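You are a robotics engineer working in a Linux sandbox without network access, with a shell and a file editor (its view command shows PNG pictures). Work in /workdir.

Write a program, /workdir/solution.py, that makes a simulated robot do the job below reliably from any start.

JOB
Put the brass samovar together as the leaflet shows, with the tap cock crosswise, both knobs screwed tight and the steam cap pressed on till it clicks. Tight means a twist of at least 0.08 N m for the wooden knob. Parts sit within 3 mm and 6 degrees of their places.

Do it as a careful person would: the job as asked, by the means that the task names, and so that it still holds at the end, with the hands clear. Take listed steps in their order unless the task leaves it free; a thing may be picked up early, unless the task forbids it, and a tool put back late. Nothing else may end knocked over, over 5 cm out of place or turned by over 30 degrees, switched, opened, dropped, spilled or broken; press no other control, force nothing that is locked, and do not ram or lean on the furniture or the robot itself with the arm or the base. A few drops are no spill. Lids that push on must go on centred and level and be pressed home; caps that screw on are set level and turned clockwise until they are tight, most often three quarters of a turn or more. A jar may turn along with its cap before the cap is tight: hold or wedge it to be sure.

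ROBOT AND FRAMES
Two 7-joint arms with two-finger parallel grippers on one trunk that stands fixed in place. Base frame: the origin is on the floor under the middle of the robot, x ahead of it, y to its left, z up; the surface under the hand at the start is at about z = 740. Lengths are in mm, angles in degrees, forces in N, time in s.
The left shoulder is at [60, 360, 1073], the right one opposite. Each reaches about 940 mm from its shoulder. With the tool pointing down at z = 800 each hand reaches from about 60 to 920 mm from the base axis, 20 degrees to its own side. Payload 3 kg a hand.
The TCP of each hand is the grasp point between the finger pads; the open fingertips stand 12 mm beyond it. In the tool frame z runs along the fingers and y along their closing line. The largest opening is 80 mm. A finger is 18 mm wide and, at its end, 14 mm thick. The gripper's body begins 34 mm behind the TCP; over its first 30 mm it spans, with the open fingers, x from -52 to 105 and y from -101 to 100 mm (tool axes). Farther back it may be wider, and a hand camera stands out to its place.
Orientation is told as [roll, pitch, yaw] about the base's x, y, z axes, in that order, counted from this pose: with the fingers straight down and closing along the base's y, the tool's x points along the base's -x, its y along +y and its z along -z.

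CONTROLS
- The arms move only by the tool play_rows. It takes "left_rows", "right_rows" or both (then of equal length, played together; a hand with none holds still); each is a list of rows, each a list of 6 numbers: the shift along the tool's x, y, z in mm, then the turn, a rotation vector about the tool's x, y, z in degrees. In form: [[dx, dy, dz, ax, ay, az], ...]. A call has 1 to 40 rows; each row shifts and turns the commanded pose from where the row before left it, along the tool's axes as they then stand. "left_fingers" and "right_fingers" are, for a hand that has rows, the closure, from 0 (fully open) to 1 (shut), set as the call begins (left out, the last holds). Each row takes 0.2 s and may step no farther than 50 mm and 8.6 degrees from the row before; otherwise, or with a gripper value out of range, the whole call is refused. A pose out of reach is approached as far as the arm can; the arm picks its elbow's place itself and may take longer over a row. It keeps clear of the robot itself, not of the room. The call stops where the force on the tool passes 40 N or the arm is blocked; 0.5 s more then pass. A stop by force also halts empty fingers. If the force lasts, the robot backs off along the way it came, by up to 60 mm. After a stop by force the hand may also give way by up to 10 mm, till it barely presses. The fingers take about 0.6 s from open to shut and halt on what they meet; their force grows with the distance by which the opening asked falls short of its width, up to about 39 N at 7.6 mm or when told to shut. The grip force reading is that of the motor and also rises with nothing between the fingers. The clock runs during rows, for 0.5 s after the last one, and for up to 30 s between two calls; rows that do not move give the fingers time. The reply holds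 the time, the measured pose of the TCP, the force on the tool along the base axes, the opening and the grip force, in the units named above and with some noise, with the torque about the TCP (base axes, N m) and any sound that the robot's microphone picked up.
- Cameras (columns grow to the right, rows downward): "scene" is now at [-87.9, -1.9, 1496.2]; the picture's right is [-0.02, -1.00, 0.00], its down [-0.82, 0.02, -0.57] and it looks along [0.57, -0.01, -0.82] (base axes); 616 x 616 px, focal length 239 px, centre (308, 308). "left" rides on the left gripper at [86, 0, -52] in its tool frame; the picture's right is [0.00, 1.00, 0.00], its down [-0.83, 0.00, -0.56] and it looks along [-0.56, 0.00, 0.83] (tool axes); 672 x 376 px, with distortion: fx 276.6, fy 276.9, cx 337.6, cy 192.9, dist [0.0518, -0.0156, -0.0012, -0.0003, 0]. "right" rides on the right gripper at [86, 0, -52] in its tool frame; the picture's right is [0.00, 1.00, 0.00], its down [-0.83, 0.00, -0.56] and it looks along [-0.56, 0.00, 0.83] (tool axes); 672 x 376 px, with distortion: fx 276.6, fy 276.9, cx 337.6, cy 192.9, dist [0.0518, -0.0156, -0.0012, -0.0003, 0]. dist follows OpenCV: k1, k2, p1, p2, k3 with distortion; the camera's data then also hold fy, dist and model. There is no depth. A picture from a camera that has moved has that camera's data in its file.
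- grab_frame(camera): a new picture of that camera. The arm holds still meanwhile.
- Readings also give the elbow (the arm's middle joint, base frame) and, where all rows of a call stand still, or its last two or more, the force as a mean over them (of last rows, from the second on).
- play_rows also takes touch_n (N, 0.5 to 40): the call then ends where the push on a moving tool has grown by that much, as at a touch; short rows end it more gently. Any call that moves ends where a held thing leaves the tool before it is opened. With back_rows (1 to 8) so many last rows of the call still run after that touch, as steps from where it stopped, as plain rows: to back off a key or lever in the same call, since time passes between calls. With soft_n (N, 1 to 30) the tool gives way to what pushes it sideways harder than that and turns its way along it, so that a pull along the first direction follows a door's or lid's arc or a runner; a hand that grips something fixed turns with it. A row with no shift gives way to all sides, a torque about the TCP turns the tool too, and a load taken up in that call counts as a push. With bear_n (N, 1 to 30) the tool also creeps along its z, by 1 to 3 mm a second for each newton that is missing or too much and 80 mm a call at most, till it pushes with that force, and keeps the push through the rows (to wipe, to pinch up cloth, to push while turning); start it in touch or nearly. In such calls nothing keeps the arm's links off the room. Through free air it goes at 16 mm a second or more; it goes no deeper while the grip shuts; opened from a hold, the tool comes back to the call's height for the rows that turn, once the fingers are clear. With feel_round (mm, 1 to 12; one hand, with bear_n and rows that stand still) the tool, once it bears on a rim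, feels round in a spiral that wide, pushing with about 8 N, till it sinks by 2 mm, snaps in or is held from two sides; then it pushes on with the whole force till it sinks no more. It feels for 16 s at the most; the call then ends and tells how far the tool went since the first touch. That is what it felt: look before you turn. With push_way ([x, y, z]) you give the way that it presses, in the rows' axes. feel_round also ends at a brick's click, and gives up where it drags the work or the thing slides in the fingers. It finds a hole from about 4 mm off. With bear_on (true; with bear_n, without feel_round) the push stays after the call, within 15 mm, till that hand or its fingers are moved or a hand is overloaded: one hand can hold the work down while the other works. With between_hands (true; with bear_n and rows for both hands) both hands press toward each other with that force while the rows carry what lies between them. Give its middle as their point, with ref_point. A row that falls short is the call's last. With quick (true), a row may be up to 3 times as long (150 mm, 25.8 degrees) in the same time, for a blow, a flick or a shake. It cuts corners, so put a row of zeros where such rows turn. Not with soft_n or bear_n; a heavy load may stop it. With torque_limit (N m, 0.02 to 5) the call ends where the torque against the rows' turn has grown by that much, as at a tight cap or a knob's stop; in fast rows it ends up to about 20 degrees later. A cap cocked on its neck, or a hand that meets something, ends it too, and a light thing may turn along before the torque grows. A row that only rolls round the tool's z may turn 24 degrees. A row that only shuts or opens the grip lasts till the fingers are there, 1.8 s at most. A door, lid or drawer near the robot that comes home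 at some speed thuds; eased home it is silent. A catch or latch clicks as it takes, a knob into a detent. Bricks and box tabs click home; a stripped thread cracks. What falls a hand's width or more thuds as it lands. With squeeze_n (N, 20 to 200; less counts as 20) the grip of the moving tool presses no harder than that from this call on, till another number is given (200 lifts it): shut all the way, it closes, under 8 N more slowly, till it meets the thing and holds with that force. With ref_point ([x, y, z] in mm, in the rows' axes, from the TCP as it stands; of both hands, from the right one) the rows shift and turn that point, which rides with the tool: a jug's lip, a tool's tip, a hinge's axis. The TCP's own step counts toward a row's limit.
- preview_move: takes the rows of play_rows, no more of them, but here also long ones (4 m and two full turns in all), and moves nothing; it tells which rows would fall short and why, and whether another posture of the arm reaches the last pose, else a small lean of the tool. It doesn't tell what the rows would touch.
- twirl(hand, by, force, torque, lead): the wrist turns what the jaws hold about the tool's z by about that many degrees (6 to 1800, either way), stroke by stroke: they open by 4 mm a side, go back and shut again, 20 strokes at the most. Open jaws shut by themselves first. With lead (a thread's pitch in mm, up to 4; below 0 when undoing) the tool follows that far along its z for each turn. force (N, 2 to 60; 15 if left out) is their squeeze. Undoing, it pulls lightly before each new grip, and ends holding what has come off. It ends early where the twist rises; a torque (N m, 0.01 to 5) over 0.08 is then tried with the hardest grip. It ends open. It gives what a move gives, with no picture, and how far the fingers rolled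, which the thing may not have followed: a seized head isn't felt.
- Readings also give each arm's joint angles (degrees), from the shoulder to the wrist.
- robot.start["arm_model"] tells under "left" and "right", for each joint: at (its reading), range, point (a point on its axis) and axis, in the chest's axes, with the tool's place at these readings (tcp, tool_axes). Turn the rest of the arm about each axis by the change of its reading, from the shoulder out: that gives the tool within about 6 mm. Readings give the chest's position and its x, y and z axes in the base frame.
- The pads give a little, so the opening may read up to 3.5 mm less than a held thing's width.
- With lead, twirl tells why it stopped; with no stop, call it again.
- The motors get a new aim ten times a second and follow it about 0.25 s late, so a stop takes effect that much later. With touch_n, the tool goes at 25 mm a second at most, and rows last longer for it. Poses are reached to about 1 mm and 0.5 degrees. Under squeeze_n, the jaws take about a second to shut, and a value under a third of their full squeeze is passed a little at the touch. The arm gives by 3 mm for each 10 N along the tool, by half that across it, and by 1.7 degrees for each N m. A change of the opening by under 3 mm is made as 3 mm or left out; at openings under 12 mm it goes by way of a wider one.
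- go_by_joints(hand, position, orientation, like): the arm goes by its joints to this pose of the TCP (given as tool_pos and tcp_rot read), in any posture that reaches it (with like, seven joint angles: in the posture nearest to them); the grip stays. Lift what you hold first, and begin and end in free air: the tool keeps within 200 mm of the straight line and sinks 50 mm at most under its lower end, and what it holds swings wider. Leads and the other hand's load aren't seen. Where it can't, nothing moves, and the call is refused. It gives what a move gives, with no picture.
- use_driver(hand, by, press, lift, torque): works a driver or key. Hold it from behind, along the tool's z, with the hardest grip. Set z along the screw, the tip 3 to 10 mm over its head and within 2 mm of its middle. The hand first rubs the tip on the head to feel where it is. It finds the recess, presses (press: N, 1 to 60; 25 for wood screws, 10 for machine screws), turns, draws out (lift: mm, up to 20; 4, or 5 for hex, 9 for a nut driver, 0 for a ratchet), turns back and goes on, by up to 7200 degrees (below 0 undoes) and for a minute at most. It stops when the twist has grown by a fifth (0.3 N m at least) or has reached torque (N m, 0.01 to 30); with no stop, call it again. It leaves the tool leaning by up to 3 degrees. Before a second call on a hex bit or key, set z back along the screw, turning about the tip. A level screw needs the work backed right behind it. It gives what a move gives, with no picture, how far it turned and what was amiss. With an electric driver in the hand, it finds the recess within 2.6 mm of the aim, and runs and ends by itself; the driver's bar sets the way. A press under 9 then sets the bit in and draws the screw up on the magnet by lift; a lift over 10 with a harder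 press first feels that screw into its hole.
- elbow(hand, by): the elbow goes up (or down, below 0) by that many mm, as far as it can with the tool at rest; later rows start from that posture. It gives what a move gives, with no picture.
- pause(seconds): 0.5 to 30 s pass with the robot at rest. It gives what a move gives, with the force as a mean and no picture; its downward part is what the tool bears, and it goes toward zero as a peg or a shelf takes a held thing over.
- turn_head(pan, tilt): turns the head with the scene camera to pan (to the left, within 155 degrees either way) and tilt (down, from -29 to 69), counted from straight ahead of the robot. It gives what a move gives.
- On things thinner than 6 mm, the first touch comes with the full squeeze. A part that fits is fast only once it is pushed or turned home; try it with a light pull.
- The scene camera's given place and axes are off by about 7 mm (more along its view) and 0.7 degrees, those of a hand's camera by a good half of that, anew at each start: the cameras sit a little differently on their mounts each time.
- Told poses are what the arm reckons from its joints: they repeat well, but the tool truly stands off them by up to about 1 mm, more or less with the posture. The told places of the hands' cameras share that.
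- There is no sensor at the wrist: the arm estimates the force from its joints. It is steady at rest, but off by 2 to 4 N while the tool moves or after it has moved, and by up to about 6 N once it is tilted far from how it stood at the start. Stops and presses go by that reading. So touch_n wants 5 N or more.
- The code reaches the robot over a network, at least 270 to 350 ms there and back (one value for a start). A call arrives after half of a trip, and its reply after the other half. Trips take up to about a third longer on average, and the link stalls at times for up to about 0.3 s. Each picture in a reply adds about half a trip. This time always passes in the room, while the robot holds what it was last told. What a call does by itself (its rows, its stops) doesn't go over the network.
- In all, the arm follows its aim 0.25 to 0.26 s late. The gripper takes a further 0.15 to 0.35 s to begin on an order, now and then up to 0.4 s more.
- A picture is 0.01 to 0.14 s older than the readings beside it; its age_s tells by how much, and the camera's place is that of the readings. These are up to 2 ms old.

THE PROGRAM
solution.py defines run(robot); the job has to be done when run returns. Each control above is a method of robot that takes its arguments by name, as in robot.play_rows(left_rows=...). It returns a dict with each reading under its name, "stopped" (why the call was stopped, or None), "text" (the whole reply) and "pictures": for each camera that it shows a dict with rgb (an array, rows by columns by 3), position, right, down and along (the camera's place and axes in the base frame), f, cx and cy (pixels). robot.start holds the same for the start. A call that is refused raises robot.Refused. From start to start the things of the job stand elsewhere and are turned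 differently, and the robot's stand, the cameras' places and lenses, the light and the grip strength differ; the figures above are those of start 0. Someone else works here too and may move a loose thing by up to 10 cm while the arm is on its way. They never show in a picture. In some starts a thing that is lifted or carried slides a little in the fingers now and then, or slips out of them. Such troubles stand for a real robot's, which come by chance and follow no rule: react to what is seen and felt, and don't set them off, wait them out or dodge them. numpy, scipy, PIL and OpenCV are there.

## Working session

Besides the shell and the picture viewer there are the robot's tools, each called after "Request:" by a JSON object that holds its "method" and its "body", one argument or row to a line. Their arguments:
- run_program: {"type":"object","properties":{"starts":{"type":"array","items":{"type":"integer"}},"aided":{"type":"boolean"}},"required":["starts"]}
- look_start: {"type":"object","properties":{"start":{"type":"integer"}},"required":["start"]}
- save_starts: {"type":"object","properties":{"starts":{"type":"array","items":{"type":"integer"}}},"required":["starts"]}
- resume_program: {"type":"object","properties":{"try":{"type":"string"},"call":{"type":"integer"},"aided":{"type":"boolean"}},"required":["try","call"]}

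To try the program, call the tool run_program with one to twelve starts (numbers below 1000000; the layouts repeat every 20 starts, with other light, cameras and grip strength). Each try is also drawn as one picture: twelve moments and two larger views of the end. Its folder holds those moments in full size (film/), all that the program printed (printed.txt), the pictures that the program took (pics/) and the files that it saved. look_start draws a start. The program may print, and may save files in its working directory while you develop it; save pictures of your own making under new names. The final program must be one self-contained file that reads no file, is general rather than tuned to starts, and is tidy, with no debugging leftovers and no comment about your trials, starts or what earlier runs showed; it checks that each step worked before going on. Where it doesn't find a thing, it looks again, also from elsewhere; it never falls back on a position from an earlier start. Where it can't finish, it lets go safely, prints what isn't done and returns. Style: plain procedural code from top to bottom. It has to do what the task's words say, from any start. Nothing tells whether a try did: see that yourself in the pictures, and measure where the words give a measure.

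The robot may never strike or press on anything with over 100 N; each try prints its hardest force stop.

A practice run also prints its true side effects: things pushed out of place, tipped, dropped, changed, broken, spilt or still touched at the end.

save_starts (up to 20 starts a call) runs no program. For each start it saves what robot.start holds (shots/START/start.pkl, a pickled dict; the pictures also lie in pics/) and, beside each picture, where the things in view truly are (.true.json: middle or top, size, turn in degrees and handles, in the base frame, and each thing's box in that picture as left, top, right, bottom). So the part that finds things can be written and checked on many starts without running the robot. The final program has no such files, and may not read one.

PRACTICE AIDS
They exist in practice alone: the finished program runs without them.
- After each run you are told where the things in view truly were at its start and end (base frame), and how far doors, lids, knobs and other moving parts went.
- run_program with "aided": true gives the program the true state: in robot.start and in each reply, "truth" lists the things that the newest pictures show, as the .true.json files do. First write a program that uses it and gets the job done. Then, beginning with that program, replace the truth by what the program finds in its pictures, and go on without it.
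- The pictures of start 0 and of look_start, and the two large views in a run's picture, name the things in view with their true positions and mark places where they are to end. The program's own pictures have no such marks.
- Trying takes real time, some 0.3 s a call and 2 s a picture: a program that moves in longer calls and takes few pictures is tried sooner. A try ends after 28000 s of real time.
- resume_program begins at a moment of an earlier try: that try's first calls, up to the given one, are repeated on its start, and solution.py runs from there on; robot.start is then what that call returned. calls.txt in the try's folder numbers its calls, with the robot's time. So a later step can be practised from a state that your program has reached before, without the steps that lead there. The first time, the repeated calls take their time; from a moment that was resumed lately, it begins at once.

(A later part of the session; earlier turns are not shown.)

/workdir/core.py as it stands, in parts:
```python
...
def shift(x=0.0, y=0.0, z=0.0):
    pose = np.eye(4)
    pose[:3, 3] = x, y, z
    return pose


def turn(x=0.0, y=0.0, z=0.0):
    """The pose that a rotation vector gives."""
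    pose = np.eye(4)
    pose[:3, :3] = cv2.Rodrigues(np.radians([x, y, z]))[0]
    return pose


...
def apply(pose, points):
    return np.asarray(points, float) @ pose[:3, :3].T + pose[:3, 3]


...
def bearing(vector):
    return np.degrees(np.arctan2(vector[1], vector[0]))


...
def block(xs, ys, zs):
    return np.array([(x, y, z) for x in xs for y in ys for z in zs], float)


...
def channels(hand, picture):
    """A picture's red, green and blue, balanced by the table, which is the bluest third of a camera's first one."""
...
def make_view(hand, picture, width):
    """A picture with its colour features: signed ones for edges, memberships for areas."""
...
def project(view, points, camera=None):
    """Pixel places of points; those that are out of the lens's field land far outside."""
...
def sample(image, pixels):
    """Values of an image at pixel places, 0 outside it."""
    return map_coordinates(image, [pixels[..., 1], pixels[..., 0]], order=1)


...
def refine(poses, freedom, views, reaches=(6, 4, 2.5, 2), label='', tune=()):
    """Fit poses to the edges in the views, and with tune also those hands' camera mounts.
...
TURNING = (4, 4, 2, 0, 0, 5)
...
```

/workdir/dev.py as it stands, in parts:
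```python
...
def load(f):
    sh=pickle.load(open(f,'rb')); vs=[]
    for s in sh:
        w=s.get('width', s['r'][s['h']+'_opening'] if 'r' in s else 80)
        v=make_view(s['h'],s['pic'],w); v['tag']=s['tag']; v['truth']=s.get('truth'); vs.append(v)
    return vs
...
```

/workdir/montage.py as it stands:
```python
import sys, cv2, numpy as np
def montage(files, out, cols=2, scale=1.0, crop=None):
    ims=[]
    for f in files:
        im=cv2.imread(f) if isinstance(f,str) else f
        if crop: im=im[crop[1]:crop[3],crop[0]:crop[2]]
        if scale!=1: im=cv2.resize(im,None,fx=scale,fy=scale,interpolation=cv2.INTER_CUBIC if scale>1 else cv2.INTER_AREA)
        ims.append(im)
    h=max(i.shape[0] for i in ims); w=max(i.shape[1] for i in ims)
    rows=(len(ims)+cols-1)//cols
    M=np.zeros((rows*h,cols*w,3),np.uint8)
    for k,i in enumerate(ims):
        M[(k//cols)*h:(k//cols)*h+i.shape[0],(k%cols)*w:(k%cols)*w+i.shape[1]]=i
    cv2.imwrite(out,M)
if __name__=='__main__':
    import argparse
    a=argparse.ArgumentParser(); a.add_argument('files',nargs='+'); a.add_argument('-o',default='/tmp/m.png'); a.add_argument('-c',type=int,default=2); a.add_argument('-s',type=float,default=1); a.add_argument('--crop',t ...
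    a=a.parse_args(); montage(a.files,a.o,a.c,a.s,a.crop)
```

View /tmp/m.png

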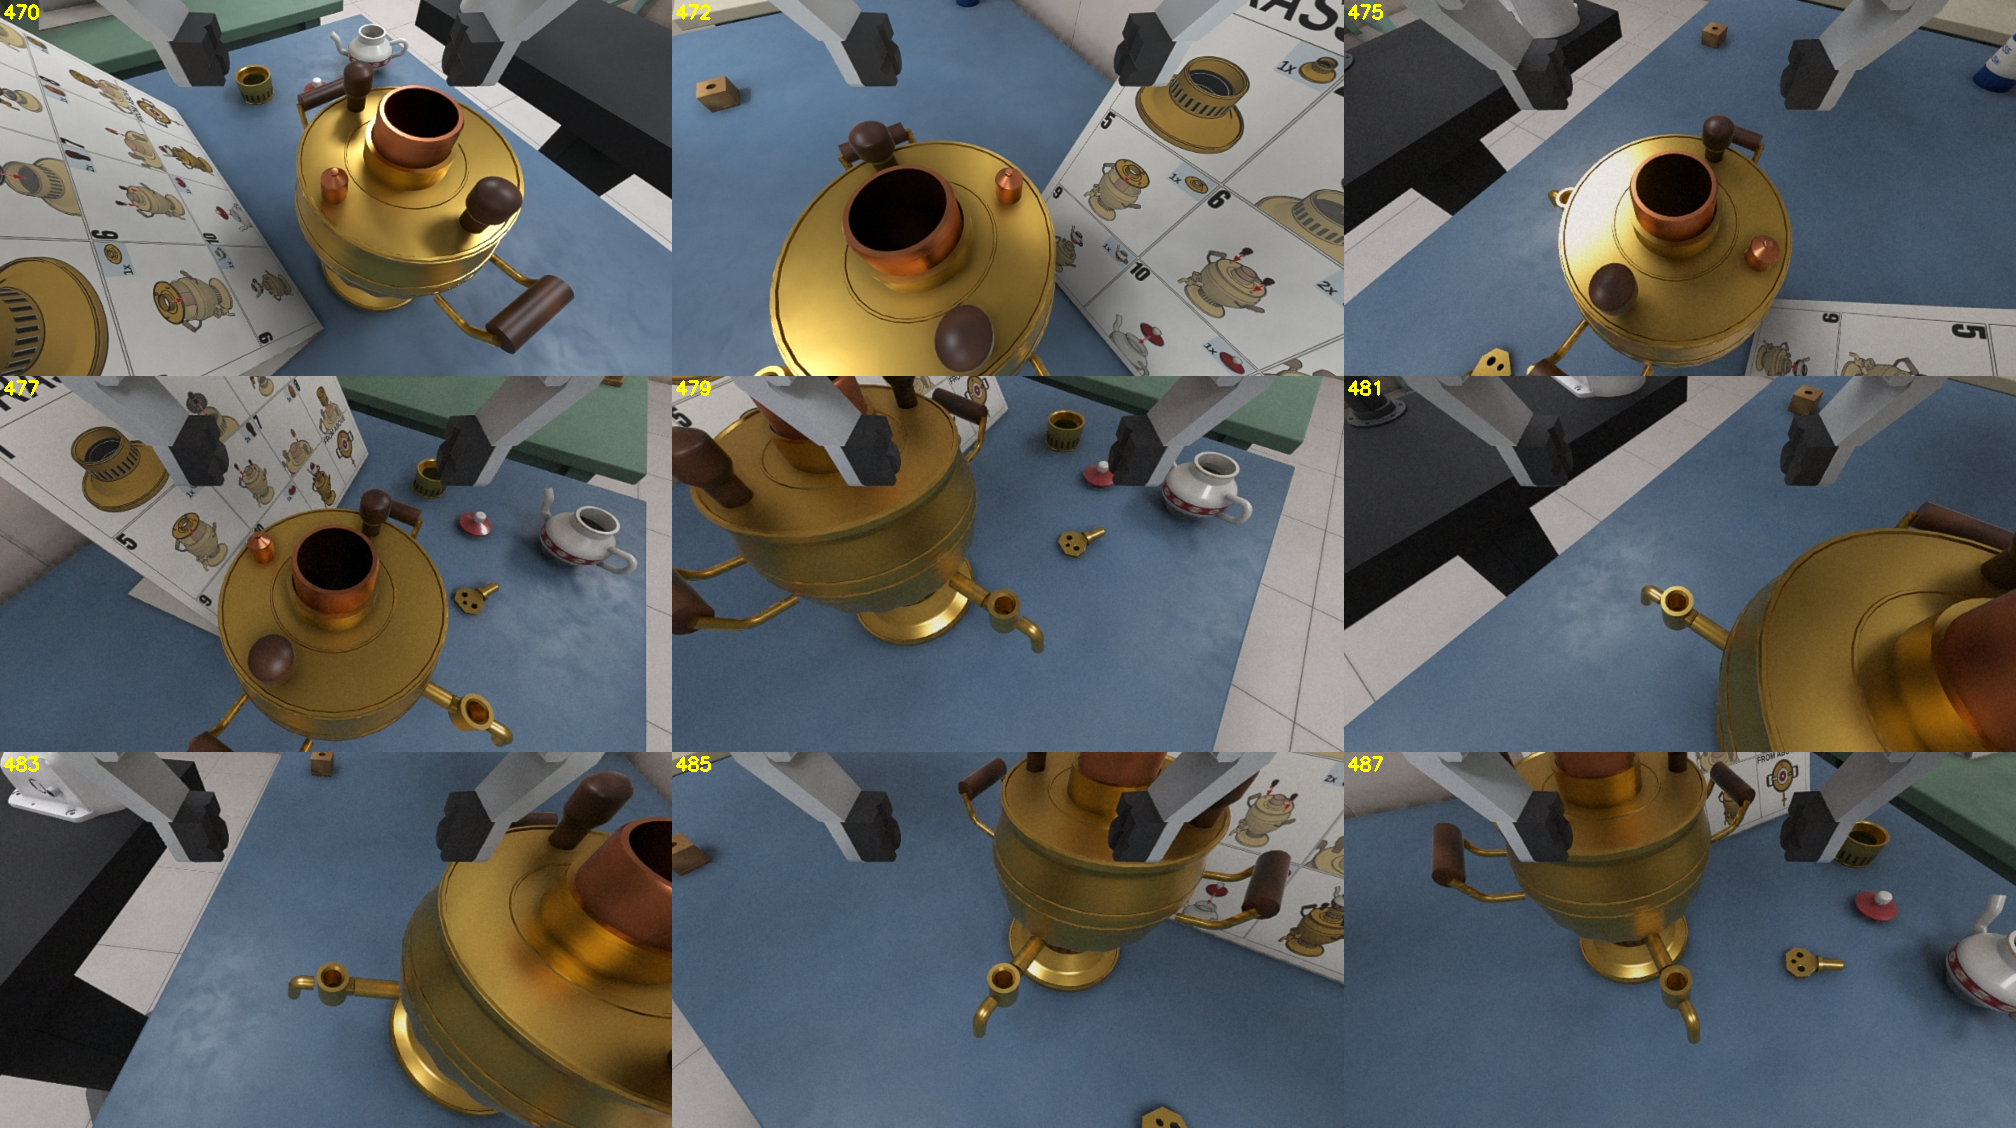

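View /tmp/m2.png

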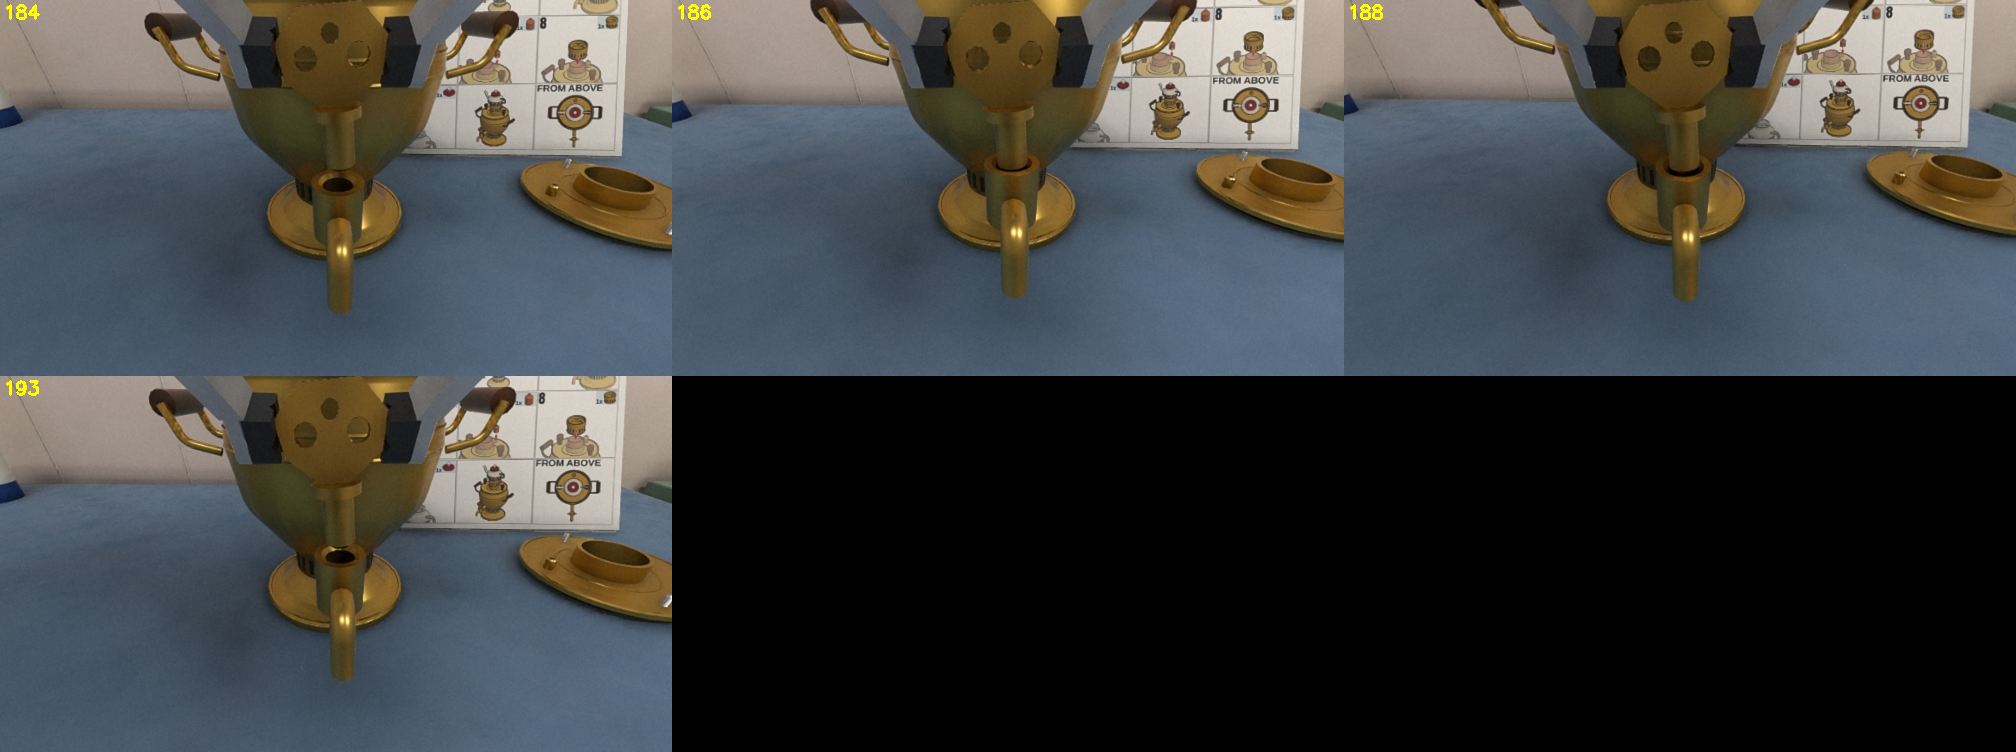

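```bash
cd /workdir && cat > t41.py <<'E'
import sys,json,glob,os,cv2,numpy as np
from core import project,shift
run,x,y,a,b=sys.argv[1],*map(float,sys.argv[2:6])
G=[int(l.split()[0]) for l in open(f'runs/{run}/calls.txt') if 'grab_frame' in l]
fs=sorted((f for f in glob.glob(f'runs/{run}/pics/*.png') if not os.path.basename(f).startswith('000')),key=lambda f:int(os.path.basename(f).split('_')[0]))
T_=[]
for g,f in zip(G,fs[-len(G):]):
    j=json.load(open(f[:-4]+'.json')); T=shift(*j['position']); T[:3,:3]=np.array([j['right'],j['down'],j['along']]).T
    uv=project({'picture':j},np.array([x,y,862.]),T)
    if a<=g<=b and -10<uv[0]<682 and -10<uv[1]<386:
        c=cv2.rotate(cv2.resize(cv2.getRectSubPix(cv2.imread(f),(110,110),tuple(map(float,uv))),(180,180)),cv2.ROTATE_180); cv2.putText(c,f'{g} {f[-9:-4]}',(3,14),0,0.45,(0,255,255),1); T_.append(c)
while len(T_)%10: T_.append(T_[0]*0)
cv2.imwrite('/tmp/m.png',np.vstack([np.hstack(T_[i:i+10]) for i in range(0,len(T_),10)]))
E
python3 t41.py 033_start306 519 -1 200 480
```

```text
(no output)
```

View /tmp/m.png

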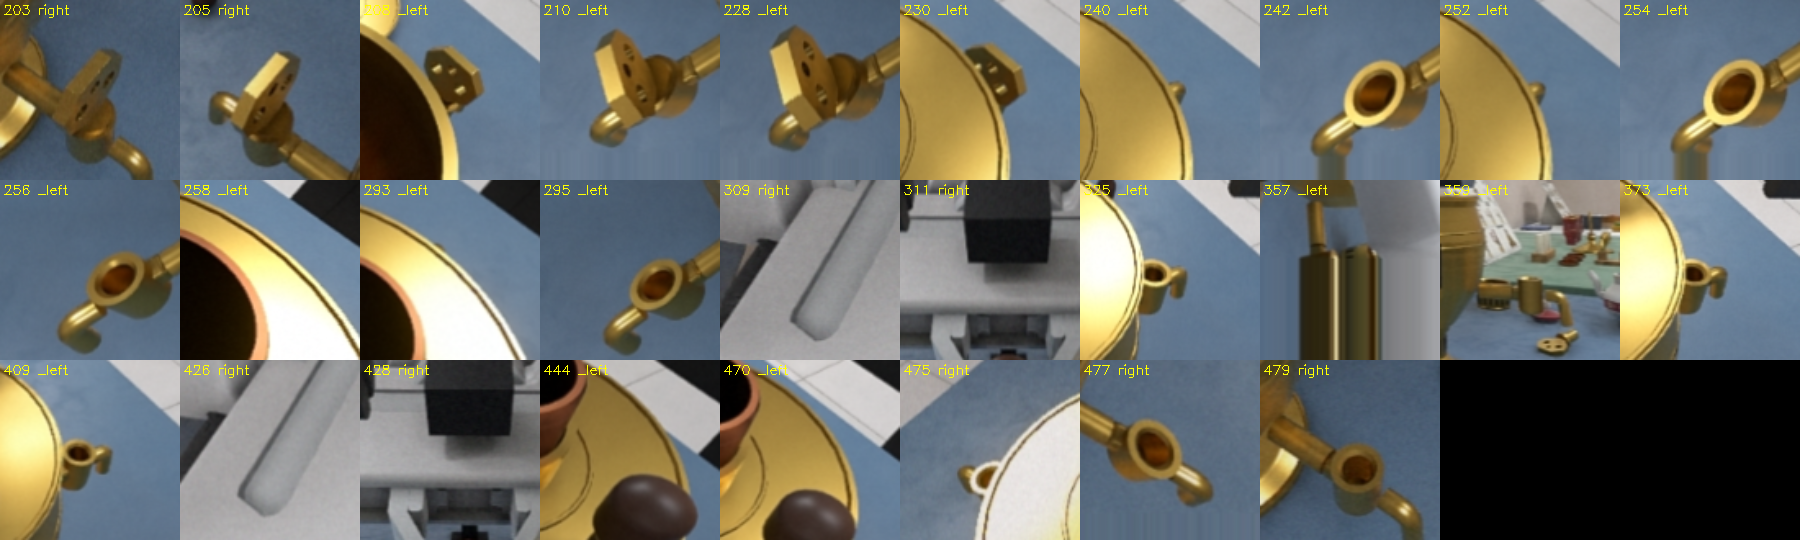

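```bash
cd /workdir && sed -n 228,242p runs/033_start306/calls.txt | tr '\n' ';'; echo; sed -n 180,196p runs/033_start307/calls.txt | tr '\n' ';'; echo; cat > t42.py <<'E'
from dev import *
import json
run='033_start307'
def pic(f):
    j=json.load(open(f[:-4]+'.json')); j['rgb']=cv2.imread(f)[:,:,::-1]; return j
fs=sorted((f for f in glob.glob(f'runs/{run}/pics/*_left.png') if not os.path.basename(f).startswith('000')),key=lambda f:int(os.path.basename(f).split('_')[0]))
channels('left',pic(fs[0]))
V=lambda n:make_view('left',pic(f'runs/{run}/pics/{n}_left.png'),37)
P={'boiler':shift(640,-1,794)@turn(z=180),'foot':shift(640,-1,740)}
P,s=refine(P,{'boiler':TURNING},[V(186),V(188),V(190),V(192)],(8,6,4,2.5,2)); print(P['boiler'][:3,3],bearing(P['boiler'][:3,0]),s)
P['boiler'][2,3]=794
ims=[]
for n in (218,220,222,228):
    v=V(n); heights=np.arange(24,-2,-0.5)
    px=project(v,apply(P['boiler'],block([157],(-1.5,0,1.5),heights)))
    pr=sample(v['edges']['brass'],px).reshape(3,-1).mean(0); f=pr[:-2]-pr[2:]
    print(n,v['camera'][:3,3],heights[1+f.argmax()],f.max().round(3),pr[::3].round(2), (px[0]-px[2]).round(1))
    im=cv2.resize(np.ascontiguousarray(v['picture']['rgb'][:,:,::-1]),None,fx=3,fy=3,interpolation=cv2.INTER_CUBIC)
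    for q in px[::2]: cv2.circle(im,tuple(((q+.5)*3).astype(int)),1,(0,255,0),-1)
    ims.append(cv2.rotate(im[60:900,800:1200],cv2.ROTATE_180))
cv2.imwrite('/tmp/m.png',np.hstack(ims))
E
python3 t42.py
```

```text
228 610.8 s grab_frame;229 616.6 s play_rows;230 617.0 s grab_frame;231 620.4 s play_rows;232 623.7 s play_rows;233 625.0 s play_rows;234 627.2 s play_rows;235 629.2 s play_rows;236 630.7 s play_rows;237 632.5 s play_rows;238 634.2 s play_rows;239 636.0 s play_rows;240 636.3 s grab_frame;241 642.2 s play_rows;242 642.6 s grab_frame;
180 471.3 s play_rows;181 472.5 s play_rows;182 473.7 s play_rows;183 474.9 s play_rows;184 475.3 s grab_frame;185 477.6 s play_rows;186 477.9 s grab_frame;187 479.9 s play_rows;188 480.2 s grab_frame;189 482.6 s play_rows;190 483.8 s play_rows;191 485.0 s play_rows;192 486.2 s play_rows;193 486.5 s grab_frame;194 489.0 s pause;195 491.2 s play_rows;196 497.9 s play_rows;
[639.27  -0.66 796.83] -178.99930084761323 {'boiler': np.float64(0.21806853582554517)}
218 [419.5  -1.1 909.6] 22.5 0.228 [ 0.32  0.03 -0.18 -0.2  -0.2  -0.2  -0.2  -0.2  -0.2  -0.19 -0.2  -0.2  -0.2  -0.2  -0.2  -0.2  -0.2  -0.2 ] [-0.   1.8]
220 [419.7  -0.8 900.3] 22.0 0.246 [ 0.34  0.15 -0.16 -0.2  -0.2  -0.2  -0.2  -0.2  -0.2  -0.19 -0.19 -0.2  -0.2  -0.2  -0.19 -0.19 -0.2  -0.2 ] [-0.   1.9]
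222 [418.1  -1.  893.6] 12.5 0.207 [ 0.33  0.33  0.33  0.33  0.32  0.32  0.31  0.27  0.   -0.18 -0.2  -0.2  -0.2  -0.2  -0.2  -0.2  -0.2  -0.2 ] [-0.  2.]
228 [415.7  -0.3 910.3] 22.5 0.227 [ 0.34  0.1  -0.16 -0.2  -0.2  -0.2  -0.2  -0.2  -0.2  -0.2  -0.2  -0.19 -0.2  -0.2  -0.2  -0.2  -0.2  -0.2 ] [-0.   1.7]
```

View /tmp/m.png

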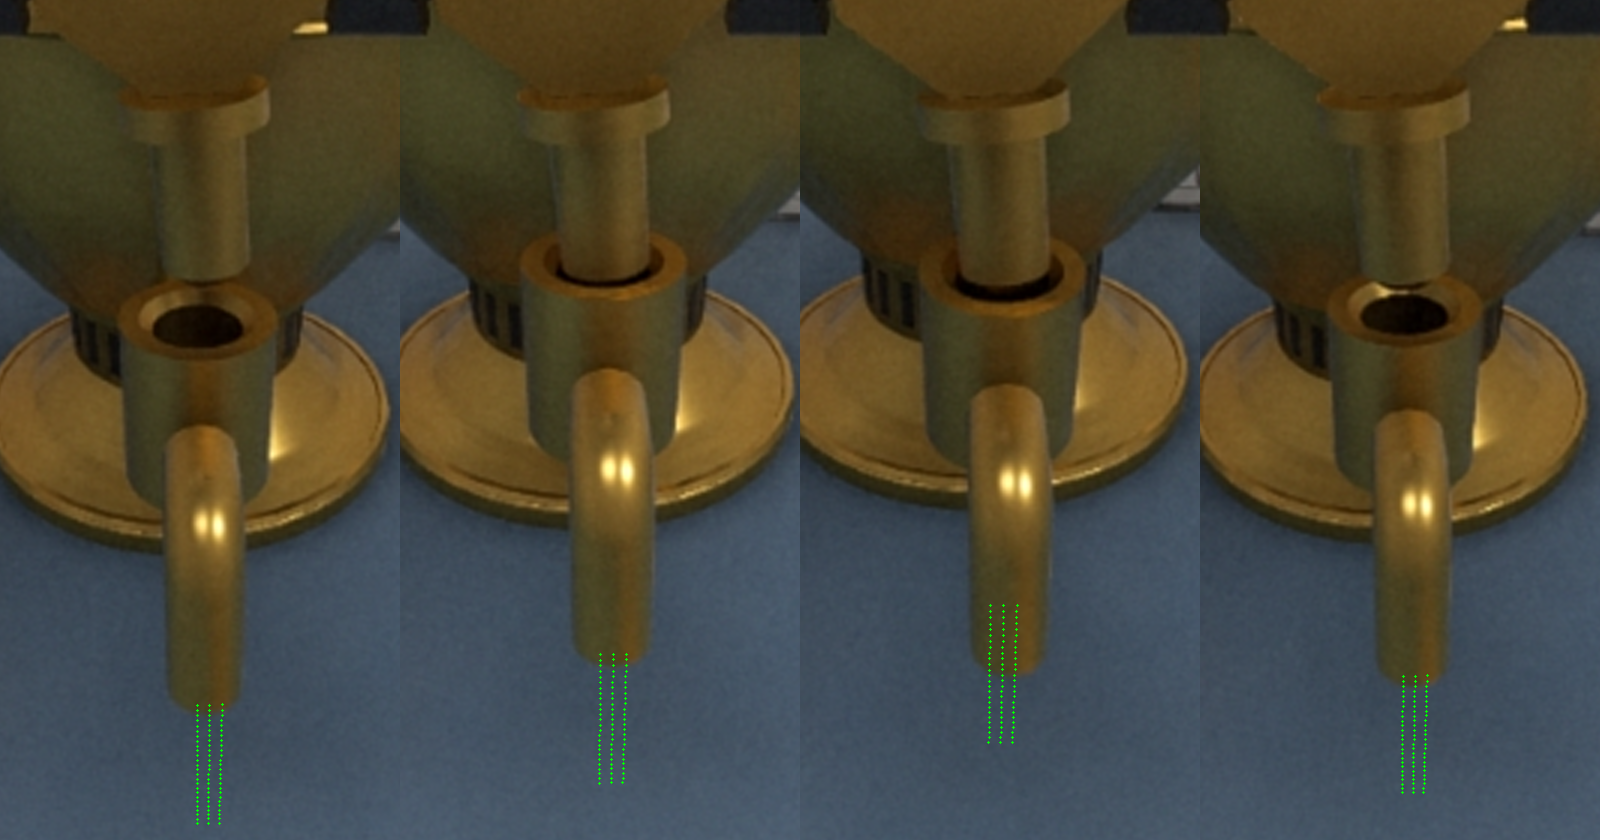

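```bash
cd /workdir && for r in runs/03[02]_start*; do echo -n "${r: -3}: "; grep -E "<spout_end|>insert_cock" $r/log.txt | awk '{printf "%s ", ($3=="<spout_end")?$4:"|"}'; echo; done | paste - - - | column -t -s$'\t'
```

```text
bash: column: command not found
```

```bash
cd /workdir && cmp solution.py final_v1.py && echo same && wc solution.py && python3 lint.py; grep -h "spout_end" runs/03[0-2]_start*/log.txt 2>/dev/null | head -60; grep -n "def spout_end" -A40 src/e_look.py
```

```text
same
 1783 10187 78990 solution.py
lines 1783 long [] trailing []
unused top {'run'}
[(1772, '            print(trouble)'), (1781, '            print(trouble)'), (1783, "    print('not done: ' + ', '.join(undone) if undone else 'the samovar is put together')")]
blank runs [] [35, 98, 243, 362, 468, 641, 763, 887, 1375, 1698]
   590 #216     >spout_end left
   590 #217     <spout_end 12.00
   593 #218     >spout_end left
   593 #219     <spout_end 12.50
   595 #220     >spout_end left
   595 #221     <spout_end 12.50
   478 #180     >spout_end left
   478 #181     <spout_end 15.00
   481 #182     >spout_end left
   481 #183     <spout_end 14.50
   483 #184     >spout_end left
   483 #185     <spout_end 15.00
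   642 #237     >spout_end left
   642 #238     <spout_end 12.50
   645 #239     >spout_end left
   645 #240     <spout_end 12.50
   648 #241     >spout_end left
   648 #242     <spout_end 13.00
   542 #204     >spout_end right
   542 #205     <spout_end 13.00
   545 #206     >spout_end right
   545 #207     <spout_end 13.00
   547 #208     >spout_end right
   547 #209     <spout_end 13.50
   482 #200     >spout_end right
   482 #201     <spout_end 14.50
   484 #202     >spout_end right
   484 #203     <spout_end 14.50
   487 #204     >spout_end right
   487 #205     <spout_end 14.50
   499 #187     >spout_end left
   499 #188     <spout_end 14.00
   502 #189     >spout_end left
   502 #190     <spout_end 14.00
   505 #191     >spout_end left
   505 #192     <spout_end 14.50
  1763 #554     >spout_end left
  1763 #555     <spout_end 13.50
  1766 #556     >spout_end left
  1766 #557     <spout_end 14.00
  1768 #558     >spout_end left
  1768 #559     <spout_end 14.00
   446 #171     >spout_end left
   446 #172     <spout_end 12.50
   448 #173     >spout_end left
   448 #174     <spout_end 13.00
   450 #175     >spout_end left
   450 #176     <spout_end 13.00
  1491 #460      >spout_end left
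  1491 #461      <spout_end 11.50
  1493 #462      >spout_end left
  1493 #463      <spout_end 8.50
  1497 #465      >spout_end left
  1497 #466      <spout_end 11.50
  1499 #467      >spout_end left
  1499 #468      <spout_end 7.00
  1502 #470      >spout_end left
  1502 #471      <spout_end 12.00
  1505 #472      >spout_end left
  1505 #473      <spout_end 12.00
264:def spout_end(hand):
265-    """The height on the boiler at which a hand's camera, in front of the tap, sees the spout end."""
266-    view, heights = snap(hand), np.arange(24, -2, -0.5)
267-    pixels = project(view, apply(POSE['boiler'], block([157], (-1.5, 0, 1.5), heights)))
268-    profile = sample(view['edges']['brass'], pixels).reshape(3, -1).mean(0)
269-    falls = profile[:-2] - profile[2:]
270-    return heights[1 + falls.argmax()] if falls.max() > 0.07 else None
```

```bash
cd /workdir && ls; ls runs | tail -30; for d in runs/033_start*; do echo "== $d"; cat $d/printed.txt; done
```

```text
build.py
cal1.py
cal4.pkl
chk.py
core.py
dev.py
drops.py
dry.sh
e1.py
e10.py
e2.py
e3.py
e4.py
e5.py
e6.py
e7.py
e8.py
e9.py
ed.py
final_v1.py
lg.sh
lib.py
lib2.py
lint.py
log.txt
montage.py
pic_at.py
pics
prof.py
runs
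shots
solution.py
src
src_c11
src_c4
src_c5
src_c6
src_c7
src_c8
src_c9
start0
t.py
t1.py
t10.py
t11.py
t12.py
t13.py
t14.py
t15.py
t16.py
t17.py
t18.py
t19.py
t2.py
t20.py
t21.py
t22.py
t23.py
t24.py
t25.py
t26.py
t27.py
t28.py
t29.py
t3.py
t30.py
t31.py
t32.py
t33.py
t34.py
t35.py
t36.py
t37.py
t38.py
t39.py
t4.py
t40.py
t41.py
t42.py
t5.py
t6.py
t7.py
t8.py
t9.py
tail.py
tests.py
tests2.py
tests3.py
tests4.py
v1.py
view1.py
view2.py
vis.py
030_start188
030_start189
030_start190
030_start191
030_start192
031_start192
032_start200
032_start201
032_start202
032_start203
032_start205
032_start208
032_start209
032_start211
032_start212
032_start213
032_start215
032_start218
033_start304
033_start306
033_start307
033_start310
033_start314
033_start316
033_start317
033_start319
033_start320
033_start321
033_start328
033_start332
== runs/033_start304
the samovar is put together
== runs/033_start306
the cock is not on the boiler
the right hand was stopped on its way (stopped in row 4 (right hand): the held thing left the tool; the commanded pose is now the measured one)
the samovar is put together
== runs/033_start307
the tap is not to be seen
the left hand was stopped (stopped in row 4 (left hand): the held thing left the tool; the commanded pose is now the measured one)
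the samovar is put together
== runs/033_start310
the samovar is put together
== runs/033_start314
the knob 2 is no longer where it was seen
the left hand was stopped on its way (stopped in row 6 (left hand): the held thing left the tool; the commanded pose is now the measured one)
the left hand was stopped (stopped in row 4 (left hand): the held thing left the tool; the commanded pose is now the measured one)
the left hand was stopped on its way (stopped in row 4 (left hand): the held thing left the tool; the commanded pose is now the measured one)
the samovar is put together
== runs/033_start316
the samovar is put together
== runs/033_start317
the samovar is put together
== runs/033_start319
the samovar is put together
== runs/033_start320
the samovar is put together
== runs/033_start321
the left hand was stopped (stopped in row 4 (left hand): the held thing left the tool; the commanded pose is now the measured one)
the knob 2 has slipped from the left hand
the samovar is put together
== runs/033_start328
the samovar is put together
== runs/033_start332
the right hand was stopped (stopped in row 4 (right hand): the held thing left the tool; the commanded pose is now the measured one)
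the samovar is put together
```

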